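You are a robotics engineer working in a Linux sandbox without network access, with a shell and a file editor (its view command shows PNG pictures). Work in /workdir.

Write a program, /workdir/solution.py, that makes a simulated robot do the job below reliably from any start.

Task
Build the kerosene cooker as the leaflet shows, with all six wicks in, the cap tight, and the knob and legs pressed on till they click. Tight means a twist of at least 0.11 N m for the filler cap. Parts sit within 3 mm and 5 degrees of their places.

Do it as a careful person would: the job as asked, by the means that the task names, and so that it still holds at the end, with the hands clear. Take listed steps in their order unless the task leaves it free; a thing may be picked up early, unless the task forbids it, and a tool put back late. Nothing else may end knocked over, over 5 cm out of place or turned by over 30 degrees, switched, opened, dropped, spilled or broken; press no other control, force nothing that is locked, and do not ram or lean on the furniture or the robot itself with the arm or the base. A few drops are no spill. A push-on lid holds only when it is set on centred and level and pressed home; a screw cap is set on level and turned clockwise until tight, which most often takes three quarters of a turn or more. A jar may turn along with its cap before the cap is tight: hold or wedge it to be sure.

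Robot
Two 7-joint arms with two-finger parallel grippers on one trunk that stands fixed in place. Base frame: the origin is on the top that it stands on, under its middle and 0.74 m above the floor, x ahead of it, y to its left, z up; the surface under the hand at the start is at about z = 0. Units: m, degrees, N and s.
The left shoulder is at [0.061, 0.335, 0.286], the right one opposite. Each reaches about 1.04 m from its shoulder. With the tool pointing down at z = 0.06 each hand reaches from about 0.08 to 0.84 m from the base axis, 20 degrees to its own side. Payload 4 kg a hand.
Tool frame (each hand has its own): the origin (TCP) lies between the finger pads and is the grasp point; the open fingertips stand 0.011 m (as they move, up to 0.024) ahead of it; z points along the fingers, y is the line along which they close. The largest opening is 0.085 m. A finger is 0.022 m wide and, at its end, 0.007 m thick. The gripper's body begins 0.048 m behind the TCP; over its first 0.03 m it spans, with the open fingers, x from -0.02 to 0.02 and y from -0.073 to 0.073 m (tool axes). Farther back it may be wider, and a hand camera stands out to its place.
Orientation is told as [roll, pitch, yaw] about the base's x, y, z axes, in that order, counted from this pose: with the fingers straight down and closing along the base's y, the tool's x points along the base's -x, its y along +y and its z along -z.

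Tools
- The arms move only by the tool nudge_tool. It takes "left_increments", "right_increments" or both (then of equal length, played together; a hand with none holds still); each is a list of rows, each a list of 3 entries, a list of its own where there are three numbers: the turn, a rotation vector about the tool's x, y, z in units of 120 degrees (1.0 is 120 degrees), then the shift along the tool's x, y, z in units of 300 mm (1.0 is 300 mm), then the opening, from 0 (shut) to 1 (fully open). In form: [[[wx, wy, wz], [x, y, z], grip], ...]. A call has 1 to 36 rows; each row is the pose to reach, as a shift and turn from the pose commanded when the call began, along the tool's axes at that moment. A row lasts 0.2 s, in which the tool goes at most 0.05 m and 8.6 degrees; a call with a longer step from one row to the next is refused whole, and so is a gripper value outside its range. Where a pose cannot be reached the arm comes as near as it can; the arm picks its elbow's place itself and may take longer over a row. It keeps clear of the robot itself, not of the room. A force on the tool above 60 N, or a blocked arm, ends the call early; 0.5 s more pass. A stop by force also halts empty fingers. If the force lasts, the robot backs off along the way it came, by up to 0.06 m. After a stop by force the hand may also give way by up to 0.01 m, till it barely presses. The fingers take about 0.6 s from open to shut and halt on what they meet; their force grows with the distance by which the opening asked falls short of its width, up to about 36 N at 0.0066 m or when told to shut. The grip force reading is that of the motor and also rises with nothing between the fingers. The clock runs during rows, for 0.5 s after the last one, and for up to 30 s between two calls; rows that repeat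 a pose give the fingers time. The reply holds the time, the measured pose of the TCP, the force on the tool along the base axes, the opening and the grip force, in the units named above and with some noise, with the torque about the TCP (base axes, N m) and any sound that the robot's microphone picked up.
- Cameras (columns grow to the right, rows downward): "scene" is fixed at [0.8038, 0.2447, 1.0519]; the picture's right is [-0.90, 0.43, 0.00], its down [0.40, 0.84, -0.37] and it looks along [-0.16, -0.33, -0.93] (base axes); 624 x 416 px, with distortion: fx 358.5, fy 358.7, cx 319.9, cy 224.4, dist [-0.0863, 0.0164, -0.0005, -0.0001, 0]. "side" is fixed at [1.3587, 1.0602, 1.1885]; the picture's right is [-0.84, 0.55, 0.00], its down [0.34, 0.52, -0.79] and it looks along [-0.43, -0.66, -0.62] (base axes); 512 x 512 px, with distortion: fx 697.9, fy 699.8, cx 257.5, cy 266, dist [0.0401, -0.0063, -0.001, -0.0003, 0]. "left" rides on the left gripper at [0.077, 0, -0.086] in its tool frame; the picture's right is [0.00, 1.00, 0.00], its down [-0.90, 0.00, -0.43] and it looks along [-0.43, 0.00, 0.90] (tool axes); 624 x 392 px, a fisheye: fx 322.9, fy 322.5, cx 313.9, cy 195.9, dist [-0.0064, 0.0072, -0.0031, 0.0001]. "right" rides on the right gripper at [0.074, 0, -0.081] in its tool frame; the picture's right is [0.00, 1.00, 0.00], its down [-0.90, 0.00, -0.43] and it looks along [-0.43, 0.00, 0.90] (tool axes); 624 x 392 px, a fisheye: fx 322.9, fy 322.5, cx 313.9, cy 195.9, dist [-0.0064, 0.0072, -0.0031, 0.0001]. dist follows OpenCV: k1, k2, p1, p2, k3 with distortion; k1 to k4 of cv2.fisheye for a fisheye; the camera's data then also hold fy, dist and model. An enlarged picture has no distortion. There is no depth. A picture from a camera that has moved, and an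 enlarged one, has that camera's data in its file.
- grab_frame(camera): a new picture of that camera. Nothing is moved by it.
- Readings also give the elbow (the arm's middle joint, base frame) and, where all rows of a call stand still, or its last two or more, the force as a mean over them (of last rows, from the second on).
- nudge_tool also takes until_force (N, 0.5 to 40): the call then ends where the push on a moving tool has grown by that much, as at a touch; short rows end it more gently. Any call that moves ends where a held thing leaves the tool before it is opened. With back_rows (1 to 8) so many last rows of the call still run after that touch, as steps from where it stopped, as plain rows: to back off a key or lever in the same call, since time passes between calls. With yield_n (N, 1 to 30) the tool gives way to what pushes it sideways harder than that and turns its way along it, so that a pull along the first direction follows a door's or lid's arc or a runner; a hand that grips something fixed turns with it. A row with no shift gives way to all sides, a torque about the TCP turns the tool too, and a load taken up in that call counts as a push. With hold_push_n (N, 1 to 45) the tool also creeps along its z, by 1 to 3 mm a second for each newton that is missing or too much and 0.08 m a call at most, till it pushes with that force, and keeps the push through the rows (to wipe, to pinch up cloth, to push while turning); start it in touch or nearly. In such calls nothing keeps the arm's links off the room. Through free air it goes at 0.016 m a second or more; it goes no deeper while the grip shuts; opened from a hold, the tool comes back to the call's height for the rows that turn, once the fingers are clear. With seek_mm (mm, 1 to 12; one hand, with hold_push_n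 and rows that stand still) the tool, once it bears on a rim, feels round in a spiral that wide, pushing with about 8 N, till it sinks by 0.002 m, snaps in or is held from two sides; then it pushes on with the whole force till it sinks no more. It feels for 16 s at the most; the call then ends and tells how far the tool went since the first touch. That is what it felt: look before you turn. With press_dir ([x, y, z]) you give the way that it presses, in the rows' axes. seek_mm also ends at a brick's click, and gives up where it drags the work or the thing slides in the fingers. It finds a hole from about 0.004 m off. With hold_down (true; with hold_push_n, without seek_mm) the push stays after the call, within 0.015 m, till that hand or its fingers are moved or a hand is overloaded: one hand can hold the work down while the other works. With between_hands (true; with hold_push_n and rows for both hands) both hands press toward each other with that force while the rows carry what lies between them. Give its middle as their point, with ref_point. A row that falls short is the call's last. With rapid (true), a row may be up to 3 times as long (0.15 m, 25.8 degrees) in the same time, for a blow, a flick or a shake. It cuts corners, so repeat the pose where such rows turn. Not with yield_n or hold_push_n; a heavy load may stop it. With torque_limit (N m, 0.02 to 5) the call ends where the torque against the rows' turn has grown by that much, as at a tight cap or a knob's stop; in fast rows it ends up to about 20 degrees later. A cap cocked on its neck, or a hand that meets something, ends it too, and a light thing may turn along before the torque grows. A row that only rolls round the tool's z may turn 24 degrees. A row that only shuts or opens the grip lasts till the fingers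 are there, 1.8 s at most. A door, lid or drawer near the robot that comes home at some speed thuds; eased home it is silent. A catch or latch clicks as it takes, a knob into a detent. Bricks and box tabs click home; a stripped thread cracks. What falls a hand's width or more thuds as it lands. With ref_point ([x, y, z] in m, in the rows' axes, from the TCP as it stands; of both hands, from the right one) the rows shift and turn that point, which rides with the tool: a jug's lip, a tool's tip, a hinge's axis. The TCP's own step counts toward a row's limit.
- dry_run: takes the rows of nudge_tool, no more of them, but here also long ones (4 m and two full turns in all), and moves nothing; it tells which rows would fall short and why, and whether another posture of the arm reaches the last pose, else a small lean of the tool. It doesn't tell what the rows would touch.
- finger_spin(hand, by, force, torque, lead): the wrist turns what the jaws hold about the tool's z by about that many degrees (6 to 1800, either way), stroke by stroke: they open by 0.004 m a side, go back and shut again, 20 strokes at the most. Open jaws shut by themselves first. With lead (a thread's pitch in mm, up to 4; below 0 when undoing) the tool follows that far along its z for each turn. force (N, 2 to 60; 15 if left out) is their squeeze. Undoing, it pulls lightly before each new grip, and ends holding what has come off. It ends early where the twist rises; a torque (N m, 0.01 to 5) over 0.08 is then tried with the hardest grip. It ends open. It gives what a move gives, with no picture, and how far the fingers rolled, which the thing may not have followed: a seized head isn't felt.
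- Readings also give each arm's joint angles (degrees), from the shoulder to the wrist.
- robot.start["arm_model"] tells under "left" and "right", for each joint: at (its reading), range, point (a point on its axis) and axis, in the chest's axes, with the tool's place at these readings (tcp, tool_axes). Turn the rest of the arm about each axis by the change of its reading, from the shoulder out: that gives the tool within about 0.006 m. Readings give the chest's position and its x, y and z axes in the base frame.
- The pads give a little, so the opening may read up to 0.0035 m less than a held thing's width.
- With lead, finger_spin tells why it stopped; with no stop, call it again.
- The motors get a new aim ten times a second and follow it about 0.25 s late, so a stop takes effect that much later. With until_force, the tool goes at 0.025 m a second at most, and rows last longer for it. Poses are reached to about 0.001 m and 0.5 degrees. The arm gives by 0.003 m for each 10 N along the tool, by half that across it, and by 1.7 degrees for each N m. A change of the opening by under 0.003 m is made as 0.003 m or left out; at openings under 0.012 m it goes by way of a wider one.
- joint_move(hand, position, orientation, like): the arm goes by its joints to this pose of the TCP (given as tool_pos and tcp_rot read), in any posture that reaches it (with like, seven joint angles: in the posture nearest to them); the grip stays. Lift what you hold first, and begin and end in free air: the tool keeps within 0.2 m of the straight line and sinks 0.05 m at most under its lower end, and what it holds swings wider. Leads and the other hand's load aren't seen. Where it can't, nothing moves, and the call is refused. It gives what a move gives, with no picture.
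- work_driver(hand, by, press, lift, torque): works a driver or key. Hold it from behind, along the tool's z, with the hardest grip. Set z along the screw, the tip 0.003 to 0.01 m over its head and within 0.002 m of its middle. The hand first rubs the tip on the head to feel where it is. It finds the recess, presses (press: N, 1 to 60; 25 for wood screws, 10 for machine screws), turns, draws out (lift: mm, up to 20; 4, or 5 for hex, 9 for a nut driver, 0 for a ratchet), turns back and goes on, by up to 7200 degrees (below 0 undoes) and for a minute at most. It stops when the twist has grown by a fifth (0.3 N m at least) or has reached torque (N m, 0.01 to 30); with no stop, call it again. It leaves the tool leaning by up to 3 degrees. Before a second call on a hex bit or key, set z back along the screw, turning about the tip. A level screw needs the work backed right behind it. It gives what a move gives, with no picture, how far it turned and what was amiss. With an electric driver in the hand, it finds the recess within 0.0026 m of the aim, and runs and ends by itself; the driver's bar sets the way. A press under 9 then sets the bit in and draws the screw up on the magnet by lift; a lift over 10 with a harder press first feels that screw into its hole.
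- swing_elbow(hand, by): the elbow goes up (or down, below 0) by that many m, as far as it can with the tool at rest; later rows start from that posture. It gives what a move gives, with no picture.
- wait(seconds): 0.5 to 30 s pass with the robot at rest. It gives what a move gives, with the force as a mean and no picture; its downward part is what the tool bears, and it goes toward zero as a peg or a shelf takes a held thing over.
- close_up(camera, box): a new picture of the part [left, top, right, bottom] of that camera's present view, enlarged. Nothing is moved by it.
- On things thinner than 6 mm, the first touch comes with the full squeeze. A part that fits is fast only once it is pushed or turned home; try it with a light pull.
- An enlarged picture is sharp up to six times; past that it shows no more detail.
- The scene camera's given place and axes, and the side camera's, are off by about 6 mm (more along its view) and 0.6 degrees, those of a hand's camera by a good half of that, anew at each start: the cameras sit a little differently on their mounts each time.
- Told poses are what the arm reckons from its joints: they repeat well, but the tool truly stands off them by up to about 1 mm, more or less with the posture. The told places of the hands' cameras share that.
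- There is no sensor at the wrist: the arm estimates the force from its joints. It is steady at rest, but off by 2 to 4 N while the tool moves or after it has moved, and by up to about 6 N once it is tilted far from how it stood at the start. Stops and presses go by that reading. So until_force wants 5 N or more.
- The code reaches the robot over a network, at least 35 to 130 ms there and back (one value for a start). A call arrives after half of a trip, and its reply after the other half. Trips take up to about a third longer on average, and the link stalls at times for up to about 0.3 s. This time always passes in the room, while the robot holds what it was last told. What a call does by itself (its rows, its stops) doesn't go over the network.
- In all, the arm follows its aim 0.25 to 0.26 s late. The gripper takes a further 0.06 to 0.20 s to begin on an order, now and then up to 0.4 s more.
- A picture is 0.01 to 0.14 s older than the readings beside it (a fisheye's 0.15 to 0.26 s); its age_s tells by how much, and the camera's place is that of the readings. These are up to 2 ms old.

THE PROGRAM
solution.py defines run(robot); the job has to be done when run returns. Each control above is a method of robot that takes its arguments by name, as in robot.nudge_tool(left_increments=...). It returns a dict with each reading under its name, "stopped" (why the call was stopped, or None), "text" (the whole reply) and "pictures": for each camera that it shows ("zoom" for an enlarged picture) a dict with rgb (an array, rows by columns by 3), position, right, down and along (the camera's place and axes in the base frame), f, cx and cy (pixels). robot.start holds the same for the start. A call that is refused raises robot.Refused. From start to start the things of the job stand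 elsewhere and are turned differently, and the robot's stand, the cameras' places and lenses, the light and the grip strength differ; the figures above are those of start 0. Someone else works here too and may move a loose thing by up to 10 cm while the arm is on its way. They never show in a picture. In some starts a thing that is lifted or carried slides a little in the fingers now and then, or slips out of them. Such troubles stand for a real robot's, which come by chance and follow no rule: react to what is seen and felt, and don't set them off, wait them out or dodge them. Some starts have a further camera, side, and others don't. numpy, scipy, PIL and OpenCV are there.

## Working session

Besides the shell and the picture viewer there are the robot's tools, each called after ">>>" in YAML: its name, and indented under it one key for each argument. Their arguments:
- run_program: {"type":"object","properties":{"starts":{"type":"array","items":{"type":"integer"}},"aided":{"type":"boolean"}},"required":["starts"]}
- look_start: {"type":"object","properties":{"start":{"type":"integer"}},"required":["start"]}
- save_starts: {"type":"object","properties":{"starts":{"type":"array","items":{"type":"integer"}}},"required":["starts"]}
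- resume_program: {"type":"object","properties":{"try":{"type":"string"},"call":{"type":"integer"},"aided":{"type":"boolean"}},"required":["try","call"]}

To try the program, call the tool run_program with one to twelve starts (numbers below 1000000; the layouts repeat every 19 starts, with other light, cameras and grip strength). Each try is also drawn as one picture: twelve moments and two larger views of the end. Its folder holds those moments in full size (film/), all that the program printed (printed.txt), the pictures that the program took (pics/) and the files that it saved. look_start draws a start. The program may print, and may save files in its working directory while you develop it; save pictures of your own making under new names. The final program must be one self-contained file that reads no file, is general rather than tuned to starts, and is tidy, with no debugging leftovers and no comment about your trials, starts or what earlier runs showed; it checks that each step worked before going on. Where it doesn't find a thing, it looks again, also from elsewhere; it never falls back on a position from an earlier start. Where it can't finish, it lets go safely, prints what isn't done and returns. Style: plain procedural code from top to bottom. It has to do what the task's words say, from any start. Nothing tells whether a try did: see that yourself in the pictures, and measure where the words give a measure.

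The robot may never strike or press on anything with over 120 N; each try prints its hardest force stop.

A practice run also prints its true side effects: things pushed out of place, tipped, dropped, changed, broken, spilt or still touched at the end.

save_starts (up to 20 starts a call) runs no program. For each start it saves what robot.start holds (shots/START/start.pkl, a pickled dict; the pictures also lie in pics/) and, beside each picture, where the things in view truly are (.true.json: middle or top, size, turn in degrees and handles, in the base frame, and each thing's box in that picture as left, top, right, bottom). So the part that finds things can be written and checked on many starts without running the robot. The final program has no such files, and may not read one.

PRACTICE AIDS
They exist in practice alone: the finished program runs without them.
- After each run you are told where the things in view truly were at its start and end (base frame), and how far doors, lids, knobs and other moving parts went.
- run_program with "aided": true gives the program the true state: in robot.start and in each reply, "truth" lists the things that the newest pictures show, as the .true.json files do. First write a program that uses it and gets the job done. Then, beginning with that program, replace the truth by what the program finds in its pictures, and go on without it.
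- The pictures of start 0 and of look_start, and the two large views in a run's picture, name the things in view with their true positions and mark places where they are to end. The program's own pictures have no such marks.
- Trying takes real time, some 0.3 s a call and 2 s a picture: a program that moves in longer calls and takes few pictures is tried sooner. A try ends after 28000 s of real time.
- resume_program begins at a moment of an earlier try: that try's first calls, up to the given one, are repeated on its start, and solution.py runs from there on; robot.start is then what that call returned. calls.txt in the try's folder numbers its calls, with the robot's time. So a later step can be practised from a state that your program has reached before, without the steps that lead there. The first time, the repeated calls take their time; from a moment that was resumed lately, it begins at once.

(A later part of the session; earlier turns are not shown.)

```bash
cd /workdir; cat dev/src/30_vision.py
```

```text
# ---------------------------------------------------------------- reading pictures

def camera_pose(picture):
    u, _, v = np.linalg.svd(np.c_[picture["right"], picture["down"], picture["along"]])
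    return pose(picture["position"], u @ v)


def make_view(camera, picture, tool=None, width=None):
    rgb = picture["rgb"].astype(np.float32)
    told = camera_pose(picture) if tool is None else tool @ S.mount[camera]
    return SimpleNamespace(camera=camera, told=told, f=picture["f"], rgb=rgb, maps={},
                           centre=np.array([picture["cx"], picture["cy"]]), tool=tool, width=width)


def eye_pose(view):
    return view.told @ S.mount_error[view.camera]


def project(view, points):
    local = apply(inverse(eye_pose(view)), points)
    return local[..., :2] / np.maximum(local[..., 2:], 1e-3) * view.f + view.centre


def pixel_size(view, point):
    return max(apply(inverse(eye_pose(view)), point)[2], 0.02) / view.f


def sample(image, pixels):
    pixels = np.asarray(pixels, np.float32)
    return cv2.remap(image, pixels[..., 0], pixels[..., 1], cv2.INTER_LINEAR, borderMode=cv2.BORDER_CONSTANT)


def gradients(view, blur):
    """Colour gradients along columns and rows, as a share of the brightness nearby."""
    blur = 2 ** (round(2 * np.log2(max(blur, 1))) / 2)
    if blur not in view.maps:
        smooth = cv2.GaussianBlur(view.rgb, (0, 0), blur)
        size = int(12 * blur) | 1
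        level = cv2.blur(cv2.blur(smooth, (size, size)), (size, size)) + 20
        view.maps[blur] = [cv2.Sobel(smooth, -1, dx, 1 - dx) * (blur / 8) / level for dx in (1, 0)]
    return view.maps[blur]


def edge_field(view, blur):
    """Per pixel: how surely an edge runs there, times (cos, sin) of twice its normal's angle."""
    key = ("edges", round(2 * np.log2(max(blur, 1))))
    if key not in view.maps:
        gx, gy = gradients(view, blur / 1.4)
        xx, yy, xy = (gx * gx).sum(axis=2), (gy * gy).sum(axis=2), (gx * gy).sum(axis=2)
        field = np.dstack([xx - yy, 2 * xy]) / (xx + yy + 0.07 ** 2)[..., None]
        view.maps[key] = cv2.GaussianBlur(field, (0, 0), max(blur / 2, 0.5))
    return view.maps[key]


def colour_field(view, colour):
    """Per pixel: how well it shows a colour, from 0 to 1, judged against the rest of the picture."""
    if colour not in view.maps:
        log = np.log(cv2.GaussianBlur(view.rgb, (0, 0), 1) + 10)
        r, g, b = np.moveaxis(log - np.median(log[::4, ::4], axis=(0, 1)), 2, 0)
        amount = {"red": (r - 2 * g + b - 0.15) / 0.3, "green": (g - r - 0.15) / 0.25,
                  "white": np.minimum((b - 0.1) / 0.3, (b - r + 0.02) / 0.12), "bright": (r - 0.02) / 0.15,
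                  "dark": (-r - 0.25) / 0.35}[colour]
        view.maps[colour] = np.clip(amount, 0, 1)
    return view.maps[colour]


def in_sight(view, points, others=()):
    """Which points lie in the picture and are hidden neither by the fingers nor by other things."""
    eye = eye_pose(view)[:3, 3]
    pixels = project(view, points)
    free = ((pixels > 3) & (pixels < np.array(view.rgb.shape[1::-1]) - 4)).all(axis=1)
    if view.tool is not None:
        to_tool = inverse(view.tool)
        fingers = hand_boxes(view.width)[:7] + np.array([-1, 1])[:, None] * (0.5 * MM, 0, 0.5 * MM)
        free &= ~behind_boxes(apply(to_tool, points), apply(to_tool, eye), fingers)
    for kind, T in others:
        to_thing = inverse(T)
        free &= ~behind_solids(apply(to_thing, points), apply(to_thing, eye), SHAPES[kind].solids, 0.1 * MM)
    return free


def edge_normals(view, T, points, tangents):
    pixels = project(view, apply(T, points))
    along = unit(project(view, apply(T, points + 0.2 * MM * tangents)) - pixels)
    return pixels, np.c_[-along[:, 1], along[:, 0]]


def scan(kind, views, stances, spots, step):
    """Scores, about 0 to 1, for a thing in each stance (a pose at x = y = 0) on each spot (x, y)."""
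    form = SHAPES[kind]
    spacing = max(form.radius, form.height / 2) / 5
    scores = np.zeros((len(stances), len(spots)))
    tiles = np.unique(np.floor((spots - spots.min(axis=0)) / max(0.1, 40 * step)), axis=0, return_inverse=True)[1]
    for tile in range(tiles.max() + 1):
        chosen = tiles.ravel() == tile
        centre = np.append(spots[chosen].mean(axis=0), 0)
        offsets = np.c_[spots[chosen], np.zeros(chosen.sum())] - centre
        for view in views:
            eye = eye_pose(view)
            to_eye = inverse(eye)
            moved = (offsets @ eye[:3, :3]).astype(np.float32)[:, None]
            field = edge_field(view, step / 2 / pixel_size(view, centre))

            def look_up(image, points):
                local = apply(to_eye, points).astype(np.float32) + moved
                depth = np.float32(view.f) / np.maximum(local[..., 2], 1e-3)
                return cv2.remap(image, local[..., 0] * depth + np.float32(view.centre[0]),
                                 local[..., 1] * depth + np.float32(view.centre[1]), cv2.INTER_LINEAR)

            for k, stance in enumerate(stances):
                T = shifted(stance, centre)
                points, tangents = outline(kind, T, eye[:3, 3], spacing)
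                nx, ny = edge_normals(view, T, points, tangents)[1].T
                wanted = np.c_[nx * nx - ny * ny, 2 * nx * ny].astype(np.float32).ravel()
                score = look_up(field, apply(T, points)).reshape(len(offsets), -1) @ wanted / len(points)
                if form.colour:
                    shade = look_up(colour_field(view, form.colour), apply(T, form.face)).mean(axis=1)
                    score = score * (0.5 + 0.5 * shade) + 0.15 * shade
                scores[k, chosen] += score / len(views)
    return scores


def best_matches(kind, views, stances, spots, step, count=1, apart=0.0):
    """The best-scoring (score, pose) pairs; with apart, no two of them nearer than that."""
    scores = scan(kind, views, stances, spots, step)
    found = []
    for _ in range(count):
        k, i = np.unravel_index(scores.argmax(), scores.shape)
        found.append((scores[k, i], shifted(stances[k], (*spots[i], 0))))
        near = np.linalg.norm(spots - spots[i], axis=1) < max(apart, 3 * step)
        scores[slice(None) if apart else k, near] = -1
    return found


def match_edges(kind, T, view, scale, others):
    """Pairs each visible outline point with the nearest clear edge across it."""
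    form = SHAPES[kind]
    points, tangents = outline(kind, T, eye_pose(view)[:3, 3], max(form.radius, form.height / 2) / 16)
    free = in_sight(view, apply(T, points), others)
    points, tangents = points[free], tangents[free]
    if len(points) < 6:
        return None
    pixels, normals = edge_normals(view, T, points, tangents)
    blur = max(scale / pixel_size(view, middle_of(kind, T)), 1)
    reach = np.linspace(-5, 5, 21) * blur
    line = pixels[:, None] + normals[:, None] * reach[:, None]
    gx, gy = (sample(g, line) for g in gradients(view, blur))
    nx, ny = normals.T[:, :, None, None]
    across, along = np.linalg.norm(gx * nx + gy * ny, axis=2), np.linalg.norm(gx * ny - gy * nx, axis=2)
    before, here, after = across[:, :-2], across[:, 1:-1], across[:, 2:]
    sure = (here >= before) * (here > after) * (here > 1.8 * along[:, 1:-1]) * here ** 2 / (here ** 2 + 0.035 ** 2)
    row, best = np.arange(len(points)), (sure * np.exp(-(reach[1:-1] / blur) ** 2 / 18)).argmax(axis=1)
    before, here, after = before[row, best], here[row, best], after[row, best]
    offset = reach[best + 1] + blur / 4 * np.clip((after - before) / (2 * here - before - after + 1e-9), -1, 1)
    return SimpleNamespace(view=view, points=points, normals=normals, edges=pixels + normals * offset[:, None],
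                           offset=offset, sure=sure[row, best], blur=blur)


def fit(kind, start, views, spread, frame=None, others=(), coarse=0.8 * MM):
    """Moves a thing's outline onto the pictures' edges. spread tells how far the start pose may be
    off, in mm along and degrees about the axes of frame. Returns the pose and its agreement."""
    frame = pose(middle_of(kind, start), start[:3, :3]) if frame is None else frame
    in_frame = inverse(frame) @ start
    spread = np.array(spread) * np.repeat([MM, np.radians(1)], 3)

    def moved(x):
        return frame @ pose(x[:3] * spread[:3]) @ turn_by(x[3:] * spread[3:]) @ in_frame

    def misses(x, matches):
        T = moved(x)
        return np.concatenate([((project(m.view, apply(T, m.points)) - m.edges) * m.normals).sum(axis=1)
                               for m in matches])

    finest = min(pixel_size(view, middle_of(kind, start)) for view in views)
    scales = [coarse / 2 ** k for k in range(6) if coarse / 2 ** k > 1.3 * finest] + [finest]
    x = np.zeros(6)
    for scale in np.repeat(scales, 3):
        matches = [m for m in (match_edges(kind, moved(x), view, scale, others) for view in views) if m]
        if not matches:
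            return start, 0.0
        blur = np.concatenate([np.full(len(m.sure), m.blur) for m in matches])
        worth = np.concatenate([m.sure * min(1, 60 / len(m.sure)) / (0.7 * m.blur) ** 2 for m in matches])
        miss = misses(x, matches)
        slope = np.stack([(misses(x + 1e-3 * e, matches) - miss) / 1e-3 for e in np.eye(6)], axis=1)
        change = np.zeros(6)
        for width in (4, 2.5, 1.6, 1.6):
            weight = worth / (1 + ((miss + slope @ change) / (width * blur)) ** 2) ** 2
            change = -np.linalg.solve(slope.T * weight @ slope + np.eye(6), slope.T * weight @ miss + x)
        x += change
    return moved(x), agreement(kind, moved(x), views, others)


def agreement(kind, T, views, others=()):
    """The share of a thing's visible outline that lies on an edge of the pictures."""
    matches = [m for m in (match_edges(kind, T, view, 0.15 * MM, others) for view in views) if m]
    hits = [m.sure * np.exp(-(m.offset / (1.6 * m.blur)) ** 2) for m in matches]
    return float(np.concatenate(hits).sum() / max(sum(map(len, hits)), 20)) if hits else 0.0
```

```bash
cd /workdir; cat dev/src/40_arms.py
```

```text
# ---------------------------------------------------------------- the arms and the room they need

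UPPER_ARM, FOREARM, WRIST_TO_TOOL = 0.4208, 0.3143, 0.3095
JOINT_SIGNS = {"left": np.array([-1, 1, 1, 1, 1, 1, 1]), "right": np.array([1, 1, -1, 1, -1, 1, -1])}
JOINT_LIMITS = np.array([165, 115, 165, 141, 160, 111, 158])
OPEN = 0.085


def command(name, **arguments):
    reply = getattr(S.robot, name)(**arguments)
    S.reading.update(reply)
    trace(name, arguments, reply)  #DBG
    return reply


def tool_pose(hand):
    turn = Rotation.from_euler("xyz", S.reading[hand + "_tcp_rot"], degrees=True).as_matrix()
    return pose(S.reading[hand + "_tool_pos"], turn) @ DOWN


def joints_of(hand):
    return np.array(S.reading[hand + "_joint angles"])


def width_of(hand):
    return S.reading[hand + "_gripper_width"]


def arm_links(hand, joints):
    """The elbow's and the wrist's place and the tool's pose at these joint angles."""
    a = joints * JOINT_SIGNS[hand]
    elbow = pose(S.shoulder[hand]) @ turn_z(a[0]) @ turn_y(a[1]) @ pose(UP * UPPER_ARM)
    wrist = elbow @ turn_z(a[2]) @ turn_y(a[3]) @ pose(UP * FOREARM)
    tool = wrist @ turn_z(a[4]) @ turn_y(a[5]) @ turn_z(a[6] + 180) @ pose(UP * WRIST_TO_TOOL)
    return elbow[:3, 3], wrist[:3, 3], tool


def elbow_axes(hand, wrist):
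    out = unit(wrist - S.shoulder[hand])
    up = unit(UP - out * out[2])
    return out, up, np.cross(up, out) * (1 if hand == "left" else -1)


def swivel_of(hand):
    """By how many degrees the elbow is swung outward from straight up."""
    elbow, wrist, _ = arm_links(hand, joints_of(hand))
    _, up, side = elbow_axes(hand, wrist)
    return heading([(elbow - S.shoulder[hand]) @ up, (elbow - S.shoulder[hand]) @ side])


def posture(hand, T, swivel=15):
    """Joint angles for a tool pose with the elbow up, or None if it is not well within reach."""
    wrist = apply(T, (0, 0, -WRIST_TO_TOOL))
    span = np.linalg.norm(wrist - S.shoulder[hand])
    if not 0.2 < span < 0.716:
        return None
    out, up, side = elbow_axes(hand, wrist)
    along = (UPPER_ARM ** 2 - FOREARM ** 2 + span ** 2) / (2 * span)
    rise, swing = polar(np.sqrt(max(UPPER_ARM ** 2 - along ** 2, 0)), swivel)
    upper = unit(out * along + up * rise + side * swing)
    forward = 1 if upper[:2] @ out[:2] > 0 else -1
    a1, a2 = heading(upper * forward), forward * angle_between(upper, UP)
    A = (turn_z(a1) @ turn_y(a2))[:3, :3]
    lower = A.T @ (wrist - S.shoulder[hand] - upper * UPPER_ARM)
    a3, a4 = heading(lower), angle_between(lower, UP)
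    M = (A @ (turn_z(a3) @ turn_y(a4))[:3, :3]).T @ (T @ turn_z(180))[:3, :3]
    joints = np.array([a1, a2, a3, a4, heading(M[:, 2]), angle_between(M[:, 2], UP), heading([-M[2, 0], M[2, 1]])])
    return joints * JOINT_SIGNS[hand] if (np.abs(joints) < JOINT_LIMITS).all() and joints[5] > 12 else None


def strain(joints):
    """Grows from 0 as a posture nears a joint's limit or the arm's full stretch."""
    return (np.sum(np.clip((np.abs(joints) - JOINT_LIMITS) / 30 + 1, 0, 1) ** 2)
            + np.clip((45 - joints[3]) / 20, 0, 1) ** 2 + np.clip((35 - joints[5]) / 20, 0, 1) ** 2)


def surface_points(kind):
    """Points all over a thing, in its own frame, to keep the hands off."""
    if kind == "leaflet":
        k, y = np.meshgrid(np.linspace(0, 1, 21), np.linspace(-0.225, 0.225, 31))
        return np.c_[0.008 - 0.16 * k.ravel(), y.ravel(), 0.258 * k.ravel()]
    if kind == "board":
        return np.vstack([np.linspace(line[:3], line[3:], 60) for line in SHAPES[kind].lines])
    points = []
    for inner, outer, z0, z1, x, y in SHAPES[kind].solids:
        levels = [(outer, z) for z in np.linspace(z0, z1, int((z1 - z0) / 0.012) + 2)]
        for r, z in levels + [(r, z1) for r in np.arange(inner, outer - 0.002, 0.008)]:
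            points += [(x + dx, y + dy, z) for dx, dy, _ in around(r, z, int(2 * np.pi * r / 0.006) + 4)]
    return np.array(points)


SURFACES = {kind: surface_points(kind) for kind in SHAPES}


def obstacles(without=(), posts=True):
    carried = [held.name for held in S.held.values()]
    clouds = [apply(T, SURFACES[kind]) for name, (kind, T) in S.things.items()
              if name not in without and name not in carried]
    if posts:
        clouds.append([(x + dx, y + dy, z)
                       for x, y, top in ((0, 0, 0.7), (*S.shoulder["left"][:2], 0.2), (*S.shoulder["right"][:2], 0.2))
                       for z in np.arange(0, top, 0.025) for dx, dy, _ in around(0.06, z, 14)])
    return np.vstack([np.zeros((1, 3))] + clouds)


def floor_under(points, margin=0.0):
    """The height of the table, board or tank under each point."""
    height = np.zeros(np.shape(points)[:-1])
    for kind, T in S.things.values():
        if kind == "board":
            local = np.abs(apply(inverse(T), points)[..., :2])
            height = np.maximum(height, BOARD_TOP * (local < np.array([0.15, 0.14]) + margin).all(axis=-1))
        for radius, level in TANK_LEVELS if kind == "tank" else ():
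            away = np.linalg.norm(points[..., :2] - T[:2, 3], axis=-1)
            height = np.maximum(height, level * MM * (away < radius * MM + margin))
    return height


def floor_gap(T, boxes):
    corners = apply(T, np.stack([np.where(pick, boxes[:, 1], boxes[:, 0]) for pick in np.ndindex(2, 2, 2)]))
    return (corners[..., 2] - floor_under(corners)).min()


def hand_clearance(T, width, cloud):
    """How far the hand stays off the points, 0.04 m at most, and off the floor."""
    boxes, local = hand_boxes(width), apply(inverse(T), cloud)
    low, high = boxes[:, 0], boxes[:, 1]
    local = local[((local > low.min(axis=0) - 0.04) & (local < high.max(axis=0) + 0.04)).all(axis=1)]
    outside = np.maximum(low[:, None] - local, local - high[:, None])
    gaps = np.linalg.norm(np.maximum(outside, 0), axis=2) + np.minimum(outside.max(axis=2), 0)
    return gaps.min(initial=0.04), floor_gap(T, boxes)


def arm_clearance(hand, joints, cloud):
    elbow, wrist, _ = arm_links(hand, joints)
    cloud = cloud[(cloud[:, 2] > min(wrist[2], elbow[2], 0.28) - 0.1)
                  & (np.linalg.norm(cloud[:, :2] - S.shoulder[hand][:2], axis=1) > 0.07)]
    links = np.vstack([np.linspace(S.shoulder[hand], elbow, 10), np.linspace(elbow, wrist, 8)])
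    return np.linalg.norm(cloud[:, None] - links, axis=2).min(initial=1) - 0.05


def box_around(kind):
    form = SHAPES[kind]
    return np.array([[(-form.radius, -form.radius, 0), (form.radius, form.radius, form.height)]])


def lift_needed(T, boxes, cloud, margin):
    """How far boxes, given in the frame T, must rise to pass over the points and the floor."""
    boxes = boxes + np.array([-margin, margin])[:, None]
    span = apply(T, np.stack([np.where(pick, boxes[:, 1], boxes[:, 0]) for pick in np.ndindex(2, 2, 2)]))[..., :2]
    cloud = cloud[((cloud[:, :2] > span.min(axis=(0, 1))) & (cloud[:, :2] < span.max(axis=(0, 1)))).all(axis=1)]
    local, ray = apply(inverse(T), cloud), np.where(np.abs(T[2, :3]) < 1e-6, 1e-6, T[2, :3])
    a, b = (boxes[:, None, 0] - local) / ray, (boxes[:, None, 1] - local) / ray
    enter, leave = np.minimum(a, b).max(axis=2), np.maximum(a, b).min(axis=2)
    return (-enter[enter < leave]).max(initial=-floor_gap(T, boxes))


# ---------------------------------------------------------------- moving

def play(hand, path, **options):
    """Runs the tool through a list of poses, one for each row. Returns the last reply."""
    while True:
        start = inverse(tool_pose(hand))
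        rows = []
        for T in path[:36]:
            step = start @ T
            if rows and turn_between(step, np.eye(4)) > 170:
                break
            rows.append([(np.degrees(rotvec_of(step)) / 120).tolist(), (step[:3, 3] / 0.3).tolist(),
                         S.opening[hand] / OPEN])
        reply = command("nudge_tool", **{hand + "_increments": rows}, **options)
        rest = path[len(rows):]
        if reply["stopped"] or not rest:
            return reply
        path = between(tool_pose(hand), rest[0], 0.04) + rest[1:]


def between(A, B, step, turn=7.0):
    """Poses on the straight way from A to B, at most step m and turn degrees apart."""
    count = int(max(np.linalg.norm(B[:3, 3] - A[:3, 3]) / step, turn_between(A, B) / turn)) + 1
    rotvec = rotvec_of(inverse(A) @ B)
    return [shifted(A @ turn_by(rotvec * k / count), (B[:3, 3] - A[:3, 3]) * k / count) for k in range(1, count + 1)]


def line_to(hand, goal, step=0.015, rest=0, **options):
    return play(hand, between(tool_pose(hand), goal, step, 4.0) + [goal] * rest, **options)


def rise(hand, by, step=0.012, rest=0):
    return line_to(hand, shifted(tool_pose(hand), UP * by), step, rest)


def set_opening(hand, width):
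    S.opening[hand] = float(np.clip(width, 0, OPEN))
    return play(hand, [tool_pose(hand)] * (2 if width > 0 else 4))


def within_reach(hand, T):
    """The pose, leaned about the fingertips as far as it takes to bring the wrist within reach."""
    for _ in range(25):
        arm = apply(T, (0, 0, -WRIST_TO_TOOL)) - S.shoulder[hand]
        span = np.linalg.norm(arm)
        if 0.24 < span < 0.718:
            break
        axis = unit(np.cross(T[:3, 2], arm)) * np.radians(1.5 if span > 0.5 else -1.5)
        T = pose(T[:3, 3], turn_by(axis)[:3, :3] @ T[:3, :3])
    return T


def crossing(hand, start, goal):
    """Poses straight across from start to goal, on which the tool turns the way its joints allow."""
    first, last = joints_of(hand), posture(hand, goal, np.clip(swivel_of(hand), 0, 30))
    last = posture(hand, goal) if last is None else last
    if last is None:
        return [start] + between(start, goal, 0.015, 5.0)
    errors = [rotvec_of(inverse(arm_links(hand, q)[2]) @ T) for q, T in ((first, start), (last, goal))]
    count = int(max(np.linalg.norm(goal[:2, 3] - start[:2, 3]) / 0.015, np.abs(last - first).max() / 8)) + 1
    path = []
    for k in np.linspace(0, 1, count + 1):
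        T = arm_links(hand, first + k * (last - first))[2] @ turn_by(errors[0] + k * (errors[1] - errors[0]))
        T[:3, 3] = start[:3, 3] + k * (goal[:3, 3] - start[:3, 3])
        path.append(T)
    return path


def paced(corners, step):
    """Rows along a chain of poses, which start and end gently."""
    fine = [corners[0]]
    for T in corners[1:]:
        fine += between(fine[-1], T, step / 6, 7.6 / 6)
    effort = np.cumsum([0] + [max(np.linalg.norm(A[:3, 3] - B[:3, 3]) / step, turn_between(A, B) / 7.6)
                              for A, B in zip(fine, fine[1:])])
    rows, k = [], 0
    while k < len(fine) - 1:
        stride = min(1, 0.4 + 0.6 * effort[k], 0.3 + 0.4 * (effort[-1] - effort[k]))
        k = max(k + 1, np.searchsorted(effort, effort[k] + stride, side="right") - 1)
        rows.append(fine[k])
    return rows


def travel(hand, goal):
    """Goes to a pose in free air, over all that stands on the way. A load is kept low."""
    if swivel_of(hand) > 36 and joints_of(hand)[6] < 130:
        command("swing_elbow", hand=hand, by=0.2)
    start, cloud, held = tool_pose(hand), obstacles(posts=False), S.held.get(hand)
    boxes = hand_boxes(max(width_of(hand), S.opening[hand]))
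    straight = crossing(hand, start, goal)
    heights = np.array([T[2, 3] for T in straight])
    way = np.arange(len(straight)) * max(np.linalg.norm(goal[:2, 3] - start[:2, 3]) / len(straight), 0.006)
    if held:
        heights[1:-1] = 0
    path = straight
    for _ in range(2):
        needed = [T[2, 3] + max(lift_needed(T, boxes, cloud, 0.016),
                                lift_needed(T @ held.pose, box_around(held.kind), cloud, 0.016) if held else -1)
                  for T in path]
        slopes = 1.2 * np.maximum(np.abs(way - way[:, None]) - 0.017, 0)
        heights = (np.maximum(heights, needed) - slopes).max(axis=1) if held else np.maximum(
            heights, (needed - slopes / 2).max(axis=1))
        path = [within_reach(hand, pose((*T[:2, 3], z), T[:3, :3])) for T, z in zip(straight, heights)]
    reply = play(hand, paced([start] + path + [goal], 0.03 if held else 0.044) + [goal])
    if not reply["stopped"] and off_pose(hand, goal):
        reply = line_to(hand, goal, rest=1)
    return reply


def off_pose(hand, goal):
    T = tool_pose(hand)
    return np.linalg.norm(T[:3, 3] - goal[:3, 3]) > 0.004 or turn_between(T, goal) > 2.5


def home_pose(hand):
    """High and out to the hand's own side, with the wrist in the middle of its range."""
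    side = 25 if hand == "left" else -25
    return pose(S.shoulder[hand] + (*polar(0.42, side), 0.06)) @ turn_z(side + 180) @ DOWN


def straighten(hand):
    """Brings the arm home by its joints, which also puts the elbow back up."""
    T = tool_pose(hand)
    if T[2, 3] < 0.33:
        line_to(hand, within_reach(hand, shifted(T, UP * (0.34 - T[2, 3]))), 0.03)
    goal = home_pose(hand)
    angles = Rotation.from_matrix((goal @ DOWN)[:3, :3]).as_euler("xyz", degrees=True)
    command("joint_move", hand=hand, position=goal[:3, 3].tolist(), orientation=angles.tolist(),
            like=posture(hand, goal).tolist())


def go_home(hand):
    if np.linalg.norm(tool_pose(hand)[:3, 3] - home_pose(hand)[:3, 3]) > 0.02:
        travel(hand, home_pose(hand))


def make_way(hand):
    """Gets a hand ready for work and the other one out of its way."""
    go_home(HANDS[hand == "left"])
    if not -25 < swivel_of(hand) < 75:
        straighten(hand)
```

```bash
cd /workdir; cat dev/src/50_survey.py dev/src/60_find.py
```

```text
# ---------------------------------------------------------------- taking pictures and finding the work

def photograph(camera, point, radius):
    """An enlarged picture of the ball with this radius around a point."""
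    lens = S.robot.start["pictures"][camera]
    eye = S.mount[camera] if camera == "scene" else tool_pose(camera) @ S.mount[camera]
    local = apply(inverse(eye @ S.mount_error[camera]), point)
    off_axis = np.radians(angle_between(local, UP))
    bend = np.tan if camera == "scene" else float
    size = np.array(lens["rgb"].shape[1::-1])
    centre = np.clip(unit(local[:2]) * lens["f"] * bend(off_axis) + (lens["cx"], lens["cy"]), 20, size - 20)
    half = np.minimum(max(lens["f"] * bend(np.arctan(radius / np.linalg.norm(local))), 40),
                      np.minimum(centre, size - centre))
    box = np.round([*(centre - half), *(centre + half)]).astype(int).tolist()
    picture = command("close_up", camera=camera, box=box)["pictures"]["zoom"]
    if camera == "scene":
        view = make_view(camera, picture)
    else:
        tool = camera_pose(picture) @ inverse(S.mount[camera])
        tool[:3, 3] = tool_pose(camera)[:3, 3]
        view = make_view(camera, picture, tool, width_of(camera))
    keep_view(view)  #DBG
    return view


def look_pose(hand, point, distance, aside=(0, 0), off_axis=12, yaws=range(0, 360, 15)):
    """A tool pose whose camera looks at a point from about above it, moved aside by (x, y)."""
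    cloud, now, choices = obstacles(), joints_of(hand), []
    sight = unit(np.array([*-np.array(aside), -distance])) * distance
    for lean in (0, 15, 30, -15, 45):
        for yaw in yaws:
            T = turn_z(yaw) @ turn_y(lean) @ DOWN
            ray = apply(T @ turn_y(-off_axis), UP * distance)
            T = shifted(T, point - ray - apply(T, S.mount[hand][:3, 3]))
            joints = posture(hand, T)
            if joints is not None:
                cost = angle_between(ray, sight) / 8 + 2 * strain(joints) + np.abs(joints - now).max() / 90
                choices.append((cost, T, joints))
    for _, T, joints in sorted(choices, key=lambda choice: choice[0]):
        if min(*hand_clearance(T, OPEN, cloud), arm_clearance(hand, joints, cloud)) > 0.02:
            return T
    raise Trouble("no place to look from")


def look_at(hand, point, radius, distance, **where):
    travel(hand, look_pose(hand, point, distance, **where))
    return photograph(hand, point, radius)


def find_layout():
    """Finds the tank, the two boards and the leaflet in the scene camera's picture."""
    view = photograph("scene", (0.45, 0, 0), 0.7)
    score, tank = best_matches("tank", [view], [np.eye(4)], grid((0.5, 0), 0.36, 0.006), 0.006)[0]
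    spots = grid(tank[:2, 3], 0.42, 0.008)
    away = np.linalg.norm(spots - tank[:2, 3], axis=1)
    pairs = []
    for first in best_matches("board", [view], [turn_z(a) for a in range(0, 180, 4)],
                              spots[(away > 0.24) & (away < 0.4)], 0.008, 3, 0.1):
        across = heading(first[1][:3, 3] - tank[:3, 3]) + 90
        pair = [best_matches("board", [view], [turn_z(across + a) for a in range(-24, 25, 2)],
                             grid(near, reach, 0.005), 0.005)[0]
                for near, reach in ((first[1][:2, 3], 0.03), (2 * tank[:2, 3] - first[1][:2, 3], 0.14))]
        pairs.append((pair[0][0] + pair[1][0], sorted((T for _, T in pair), key=lambda T: -T[1, 3])))
    board_score, boards = max(pairs, key=lambda pair: pair[0])
    ahead = unit(np.cross(boards[0][:3, 3] - boards[1][:3, 3], UP))
    leaflet = best_matches("leaflet", [view], [turn_z(heading(ahead) + a) for a in range(-24, 25, 2)],
                           grid(tank[:3, 3] - 0.21 * ahead, 0.16, 0.008), 0.008)[0]
    note("layout", score, board_score, leaflet[0])  #DBG
    if score < 0.15 or board_score < 0.5:
        raise Trouble("the tank and the boards are not in sight")
    S.things = {"tank": ("tank", tank), "left board": ("board", boards[0]), "right board": ("board", boards[1]),
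                "leaflet": ("leaflet", leaflet[1])}


def measure_tank(view, near, reach, yaw_known):
    """The tank's pose as one picture has it, with no trust in the camera's mounting."""
    yaws = np.arange(-6, 7, 3) if yaw_known else np.arange(0, 60, 4)
    rough = best_matches("tank", [view], [pose(turn=near[:3, :3]) @ turn_z(a) for a in yaws],
                         grid(near[:2, 3], reach, 0.003), 0.003)[0][1]
    fits = [fit("tank", rough @ turn_z(a), [view], (5, 5, 6, 1, 1, 4), coarse=1.6 * MM)
            for a in ([0] if yaw_known else range(0, 360, 60))]
    note("tank", [round(q, 2) for _, q in fits], fmt(max(fits, key=lambda found: found[1])[0]))  #DBG
    return max(fits, key=lambda found: found[1])


def calibrate(hand, yaw_known):
    """Looks at the tank from several sides, which tells how the hand's camera really sits."""
    make_way(hand)
    seen, tank = [], S.things["tank"][1]
    outward = heading(tank[:3, 3] - S.shoulder[hand]) + 180
    side = 1 if joints_of(hand)[6] * JOINT_SIGNS[hand][6] < 0 else -1
    for turn, distance, off_axis in ((105, 0.27, 14), (35, 0.2, 24), (-35, 0.26, 8), (-105, 0.21, 22)):
        view = look_at(hand, apply(tank, UP * 0.06), 0.115 if seen else 0.14, distance, off_axis=off_axis,
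                       yaws=[outward + side * turn + a for a in (-10, 0, 10)])
        T, share = measure_tank(view, tank, 0.018 if seen else 0.11, yaw_known or bool(seen))
        if share > 0.5:
            seen.append((view.told, inverse(eye_pose(view)) @ T))
            tank = pose((*T[:2, 3], 0)) @ turn_z(heading(T[:3, 0]))
    if len(seen) < 3:
        raise Trouble("the tank does not show clearly")

    def unpack(x):
        return pose(x[:3] * MM) @ turn_by(np.radians(x[3:6])), tank @ pose(x[6:9] * MM) @ turn_z(x[9])

    def misfit(x):
        error, T = unpack(x)
        rows = [x[:3] / 5, x[3:6] / 0.6, [x[8] / 0.4]]
        for told, in_camera in seen:
            off = pose(-UP * 0.07) @ inverse(T) @ told @ error @ in_camera @ pose(UP * 0.07)
            rows += [off[:3, 3] / (0.25 * MM), np.degrees(rotvec_of(off)) / 0.1]
        return np.concatenate(rows)

    solved = least_squares(misfit, np.zeros(10))
    S.mount_error[hand], tank = unpack(solved.x)
    S.things["tank"] = ("tank", tank)
    S.calibrated.append(hand)
    note("calibration", hand, np.round(solved.x, 2), np.round(solved.fun[7:].reshape(-1, 6) * ([.25] * 3 + [.1] * 3), 2).tolist(), fmt(tank))  #DBG


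def survey_views(hand, centre, reach=0.26):
    """Two wide pictures of the table around a point, from places some way apart."""
    outward, distance = heading(np.array(centre) - S.shoulder[hand]) + 180, 0.18 + reach
    return [look_at(hand, np.array([*centre[:2], 0.0]), 1.12 * reach, distance, off_axis=9,
                    aside=polar(0.27 * distance, outward + turn)) for turn in (70, -70)]


def set_up(robot):
    S.robot, S.reading = robot, dict(robot.start)
    S.things, S.held, S.done, S.last_seen, S.calibrated = {}, {}, [], {}, []
    S.opening = {hand: OPEN for hand in HANDS}
    S.shoulder = {hand: np.array([*robot.start["arm_model"][hand]["point"][0][:2], 0])
                  + robot.start["chest position"] for hand in HANDS}
    S.mount = {hand: inverse(tool_pose(hand)) @ camera_pose(robot.start["pictures"][hand]) for hand in HANDS}
    S.mount["scene"] = camera_pose(robot.start["pictures"]["scene"])
    S.mount_error = {camera: np.eye(4) for camera in S.mount}


# ---------------------------------------------------------------- finding the parts

CAN_LIE = ("cap", "knob", "wick", "leg", "small sleeve", "wide sleeve", "shield")
CAN_FLIP = ("cap", "knob", "spreader", "ring")


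def others_than(*names):
    carried = [held.name for held in S.held.values()]
    return [(kind, T) for name, (kind, T) in S.things.items()
            if name not in names and name not in carried and len(SHAPES[kind].solids)]


def resting_ways(kind, spots, turn_step):
    """The ways a thing can rest with its middle over these spots, as (stances, spots, penalty):
    upright, upside down, on its side and tipped over a board's edge."""
    form, ways = SHAPES[kind], []
    points = np.c_[spots, np.zeros(len(spots))]
    spins = [turn_z(a) for a in np.arange(0, 120 if kind == "ring" else 1, turn_step / 2)]
    levels = np.array([floor_under(points, 0.004), floor_under(points, -0.004)])
    for level in np.unique(levels):
        floor, chosen = pose(UP * level), (levels == level).any(axis=0)
        ways.append(([floor @ spin for spin in spins], chosen, 0))
        if kind in CAN_FLIP:
            ways.append(([floor @ pose(UP * form.height) @ turn_y(180) @ spin for spin in spins], chosen,
                         0.02 if kind in CAN_LIE else 0.12))
        if kind in CAN_LIE:
            ways.append(([floor @ pose(UP * form.radius) @ turn_z(a) @ turn_y(90)
                          for a in np.arange(0, 360, turn_step)], chosen, 0.02))
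    foot = {"spreader": 0.0205, "ring": 0.077}.get(kind, form.radius)
    for board_kind, board in S.things.values():
        for side in range(4 if board_kind == "board" and foot > BOARD_TOP else 0):
            edge = board @ turn_z(90 * side)
            out, along = apply(inverse(edge), points)[:, :2].T
            out, along = out - (0.15, 0.14)[side % 2], np.abs(along) - (0.14, 0.15)[side % 2]
            tips = [turn_z(heading(edge[:3, 0]) + a) @ pose(UP * BOARD_TOP / k)
                    @ turn_y(np.degrees(np.arcsin(BOARD_TOP / foot / k)))
                    for a in ((0,) if kind == "ring" else (-40, -20, 0, 20, 40)) for k in (1.0, 1.35, 1.8)]
            ways.append(([tip @ spin for tip in tips for spin in spins],
                         (out > -0.012) & (out < foot + 0.012) & (along < foot), 0.03))
    return [([shifted(T, -middle_of(kind, T) * (1, 1, 0)) for T in stances], spots[chosen], penalty)
            for stances, chosen, penalty in ways if chosen.any()]


def refit(name, kind, T, views, slack=3.0):
    """Measures a resting thing anew, starting from a pose that is right to about slack mm."""
    form = SHAPES[kind]
    swing = np.degrees(slack * MM / max(form.radius, form.height / 2))
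    frame = pose(middle_of(kind, T)) @ turn_z(heading(T[:3, 2]))
    if min(tilt_of(T) % 90, -tilt_of(T) % 90) < 1.5:
        spread = (slack, slack, 0.15, 0.15, 0.15, swing)
    else:
        spread = (slack, slack, slack / 2, swing / 2, swing / 2, swing)
    return fit(kind, T, views, spread, frame, others_than(name), coarse=slack / 2.5 * MM)


def shade_of(kind, T, views, others):
    """How well a thing in this pose shows its colour, from 0 to 1."""
    form, shades = SHAPES[kind], []
    for view in views if form.colour else ():
        points = apply(T, form.face)
        points = points[in_sight(view, points, others)]
        shades += list(sample(colour_field(view, form.colour), project(view, points)[None])[0]) if len(points) else []
    return np.mean(shades) if shades else 0.5


def best_ways(kind, views, spots, step, count=1, upright=False):
    """The best rough (score, penalty, pose) matches for each way of resting, best first."""
    form = SHAPES[kind]
    turn_step = 360 / np.clip(round(2.5 * max(form.radius, form.height / 2) / step), 12, 36)
    rough = [(score - penalty, penalty, T) for stances, chosen, penalty in resting_ways(kind, spots, turn_step)
             if not (upright and penalty)
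             for score, T in best_matches(kind, views, stances, chosen, step, count, 0.02)]
    return sorted(rough, key=lambda match: -match[0])


def settle_on(name, kind, views, near, reach, step):
    """Tries every way of resting close to a point. Returns the best score and pose."""
    others, found = others_than(name), []
    rough = best_ways(kind, views, grid(near, reach, step), step)
    for first, penalty, T in [match for match in rough[:4] if match[0] > 0.6 * rough[0][0]] or rough[:1]:
        T, share = refit(name, kind, T, views, 1.5 * step / MM)
        found.append((0.75 * share + 0.25 * first + 0.3 * (shade_of(kind, T, views, others) - 0.7) - penalty, T))
        note("   cand", kind, first, share, shade_of(kind, T, views, others), found[-1][0], fmt(T)) if getattr(S, "verbose", 0) else 0  #DBG
    return max(found, key=lambda match: match[0])


def search(name, kind, views, centre, reach, on_tank=False, count=3):
    """Likely poses of a thing in wide pictures of the table around a point, as (score, pose), best first."""
    form = SHAPES[kind]
    step = np.clip(form.radius / 8, 0.003, 0.006) if form.radius > 0.01 else 0.002
    spots = grid(centre, reach, step)
    for other, T in others_than(name, "ring", "tank" if on_tank else name):
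        if tilt_of(T) < 45 and not (on_tank and SHAPES[other].radius > 2 * form.radius):
            spots = spots[np.linalg.norm(spots - T[:2, 3], axis=1) > SHAPES[other].radius + 0.5 * form.radius]
    rough = best_ways(kind, views, spots, step, 2, upright=True)
    if form.radius < 0.04 or rough[0][0] < 0.35:
        rough = best_ways(kind, views, spots, step, count)
    places = []
    for score, _, T in rough:
        middle = middle_of(kind, T)
        if score > 0.55 * rough[0][0] and all(np.linalg.norm(middle - other) > 0.02 for other in places):
            places.append(middle)
    return sorted((settle_on(name, kind, views, place, 3 * step, step / 2) for place in places[:count] or [centre]),
                  key=lambda match: -match[0])


def right_way_round(name, kind, T, views):
    """Turns the pose of a cap or knob end for end where its bore shows at the other end than thought."""
    if kind + " bore" not in SHAPES:
        return T
    flipped = T @ pose(UP * SHAPES[kind].height) @ turn_y(180)
    facing = [(unit(eye_pose(view)[:3, 3] - U[:3, 3]) @ -U[:3, 2], k, view)
              for k, U in enumerate((T, flipped)) for view in views]
    _, end, view = max(facing, key=lambda choice: choice[0])
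    share = fit(kind + " bore", (T, flipped)[end], [view], (0.4, 0.4, 0.4, 1, 1, 1), coarse=0.3 * MM)[1]
    note("bore", name, end, share)  #DBG
    return (T, flipped)[end if share > 0.55 else 1 - end]


def nearest_hand(point):
    return min(HANDS, key=lambda hand: np.linalg.norm(S.shoulder[hand] - point))


def examine(name, kind, near):
    """Looks closely at a thing from two sides. Returns whether it is there, and notes its pose."""
    hand = nearest_hand(near)
    make_way(hand)
    toward = heading(S.shoulder[hand] - near)
    radius = size_of(kind) + 0.02
    views = [look_at(hand, near, radius, 0.19 + radius, aside=polar(0.13, toward + turn)) for turn in (60, -60)]
    score, T = settle_on(name, kind, views, near, 0.016, 0.0016)
    T, share = refit(name, kind, T, views, 1.0)
    note("examine", name, score, share, fmt(T))  #DBG
    if score > 0.4:
        S.things[name] = (kind, right_way_round(name, kind, T, views))
    return score > 0.4


def find(name, kind):
    """Looks for a thing that is not where it was: first around there, then all over the table."""
    S.things.pop(name, None)
    tank, left, right = (S.things[thing][1][:3, 3] for thing in ("tank", "left board", "right board"))
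    places = [tank, left, right] + [(board + S.shoulder[hand] * (1, 1, 0)) / 2
                                    for board, hand in ((left, "left"), (right, "right"))]
    last = S.last_seen.get(name, tank) * (1, 1, 0)
    tried = []
    for k, centre in enumerate([last] + sorted(places, key=lambda place: np.linalg.norm(place - last))):
        hand = nearest_hand(centre)
        make_way(hand)
        reach = 0.25 if k else 0.15
        views = survey_views(hand, centre, reach)
        for score, T in search(name, kind, views, centre, reach, on_tank=True, count=4)[:3]:
            middle = middle_of(kind, T)
            note("find", name, score, fmt(T))  #DBG
            if score > 0.25 and all(np.linalg.norm(middle - other) > 0.012 for other in tried):
                tried.append(middle)
                if examine(name, kind, middle):
                    return
    raise Trouble(f"the {name} is nowhere to be seen")


def survey_board(hand, views, row, kinds):
    """Notes where a board, its row of holders and the parts on and around it stand."""
    board = S.things[hand + " board"][1]
    board = best_matches("board", views, [pose(turn=board[:3, :3]) @ turn_z(a) for a in range(-5, 6)],
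                         grid(board[:2, 3], 0.04, 0.003), 0.003)[0][1]
    board = fit("board", board, views, (3, 3, 0.1, 0.05, 0.05, 1), coarse=2 * MM)[0]
    S.things[hand + " board"] = ("board", board)
    score, T = best_matches(row + " row", views, [pose(UP * BOARD_TOP, board[:3, :3]) @ turn_z(a) for a in (0, 90)],
                            grid(board[:2, 3], 0.17, 0.002), 0.002)[0]
    T, share = fit(row + " row", T, views, (2, 2, 0.3, 0.1, 0.1, 1.5), coarse=1.2 * MM)
    note(row, score, share, fmt(inverse(board) @ T))  #DBG
    for k, y in enumerate(ROWS[row]):
        place = pose(apply(T, (0, y * MM, 0)) * (1, 1, 0) + UP * BOARD_TOP)
        S.things[f"{row} {k + 1}"], S.things[f"{row} holder {k + 1}"] = (row, place), (row + " holder", place)
    for kind in kinds:
        score, T = search(kind, kind, views, board[:2, 3], 0.26)[0]
        S.last_seen[kind] = board[:3, 3]
        note(kind, score, fmt(T))  #DBG
        if score > 0.35:
            S.things[kind] = (kind, T)
```

```bash
cd /workdir; cat dev/src/70_grips.py
```

```text
# ---------------------------------------------------------------- choosing a grip

def pinch(place, lean, thickness, reach=0.0, release=7.0):
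    """A grip whose fingertips stand reach mm beyond a place on a thing, leaning about the closing line."""
    tool = place @ turn_y(lean) @ DOWN @ pose(UP * (reach * MM - finger_tip(thickness * MM)))
    return SimpleNamespace(tool=tool, lean=lean, thickness=thickness * MM, release=(thickness + release) * MM,
                           from_top=True)


def round_grips(radius, low, steep_low=None):
    """Grips across a round thing that keep the fingers above the height low. The steep ones also
    keep them off the table when the thing lies on its side."""
    grips = []
    for lean in (0, 15, -15, 28, -28) + ((50, 56, 61, 90) + ((-33, -40) if radius > 10 else ()) if steep_low else ()):
        cos, sin = polar(1, abs(lean))
        steep = abs(lean) > 30
        reach = min((radius - 1.5 - 11 * cos) / sin, 6) if steep else min(radius / 3, 4)
        height = (steep_low if steep else low) + reach * cos + 11 * sin
        grips.append(pinch(pose(UP * height * MM), lean, 2 * radius, reach))
    return grips


def both_ends(grips, height):
    turned = [SimpleNamespace(**vars(grip)) for grip in grips]
    for grip in turned:
        grip.tool, grip.from_top = pose(UP * height * MM) @ turn_y(180) @ grip.tool, False
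    return grips + turned


def wall_grips(radius, low, thickness, turns, release):
    return [pinch(pose(np.array([radius, 0, low + 11 * np.sin(np.radians(abs(lean)))]) * MM) @ turn_z(turn),
                  lean, thickness, release=release) for turn in turns for lean in (0, 12, -12, 22, -22)]


GRIPS = {"cap": both_ends(round_grips(13.1, 2.6, 2.2), 17), "knob": both_ends(round_grips(11.4, 2.6, 2.2), 18),
         "wick": round_grips(4, 25, 23), "leg": round_grips(6, 80, 56), "small sleeve": round_grips(24.3, 46, 25),
         "spreader": round_grips(7, 12.5), "wide sleeve": wall_grips(44.3, 60, 4, (90, -90), 4.5),
         "shield": wall_grips(58.2, 84, 3.7, (90, -90), 7), "ring": wall_grips(47, 7, 6, (0, 180), 7)}
HOVER = 0.055


def spins_of(kind):
    return [turn_z(a) for a in range(0, 360, 120 if kind == "ring" else 15)]


def keep_spin(kind, old, new):
    """The pose new, spun about its own axis to lie as close as it can to old."""
    if kind == "ring":
        return min((new @ spin for spin in spins_of(kind)), key=lambda T: turn_between(T, old))
    M = new[:3, :3].T @ old[:3, :3]
    return new @ turn_z(heading([M[0, 0] + M[1, 1], M[1, 0] - M[0, 1]]))


def level_sideways(kind, T):
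    """The same pose of a round thing, spun about its axis till its y axis is level."""
    if kind == "ring":
        return T
    return pose(T[:3, 3]) @ turn_z(heading(T[:3, 2]) if 1 < tilt_of(T) < 179 else 0) @ turn_y(tilt_of(T))


def usable(hand, tools, width, cloud, above, watch=None):
    """Those tool poses that the hand can come down to from above, as (cost, pose, joints).
    From up there its camera should see the point watch."""
    options = []
    near = cloud[np.linalg.norm(cloud[:, :2] - tools[0][:2, 3], axis=1) < 0.45]
    for T in tools:
        joints = posture(hand, T) if abs(T[2, 1]) < 0.2 and T[2, 2] < -0.45 else None
        high = None if joints is None else posture(hand, shifted(T, UP * above))
        if high is None:
            continue
        gap, floor = hand_clearance(T, width, near)
        if gap < 1.2 * MM or floor < 0.8 * MM or arm_clearance(hand, joints, cloud) < 0.015:
            continue
        if lift_needed(T, hand_boxes(width), near[near[:, 2] > T[2, 3] - 0.01], 0.7 * MM) > 0:
            continue
        cost = max(strain(joints), strain(high)) + 2.5 * max(0, 1 - gap / 0.008) ** 2 + 4 * abs(T[2, 1])
        if watch is not None:
            eye = apply(T, S.mount[hand][:3, 3]) + UP * above
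            cost += 3 * np.mean([np.any([behind_solids(apply(inverse(U), watch + grid((0, 0), 0.008, 0.008) @ np.eye(2, 3)),
                                                       apply(inverse(U), eye), SHAPES[kind].solids, 0)
                                         for kind, U in S.things.values() if kind in ("shield", "wide sleeve", "tank")],
                                        axis=0)])
        options.append((cost, T, joints))
    return options


def plan_move(name, T, goals, grips, above, watch=None):
    """The easiest way to take a thing from the pose T to one of the goals, or None."""
    kind, cloud, best = S.things[name][0], obstacles([name]), None
    T = level_sideways(kind, T)
    for hand in sorted(HANDS, key=lambda hand: np.linalg.norm(S.shoulder[hand] - T[:3, 3])):
        now = joints_of(hand)
        for grip in sorted(grips, key=lambda grip: abs(grip.lean)):
            base = min(abs(grip.lean), 33) / 18
            if best and base + 0.5 > best.cost:
                break
            for room in (0.013, 0.007):
                width = min(grip.thickness + room, OPEN)
                picks = usable(hand, [T @ spin @ grip.tool for spin in spins_of(kind)], width, cloud, HOVER)
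                if picks:
                    break
            places = picks and usable(hand, [goal @ grip.tool for goal in goals], grip.release, cloud, above, watch)
            for pick_cost, pick, first in picks:
                for place_cost, place, last in places:
                    cost = (base + pick_cost + place_cost + 100 * (0.013 - room)
                            + (np.abs(first - now).max() + np.abs(last - first).max()) / 200)
                    if not best or cost < best.cost:
                        best = SimpleNamespace(cost=cost, hand=hand, grip=grip, width=width, pick=pick, place=place,
                                               goal=place @ inverse(grip.tool))
    return best
```

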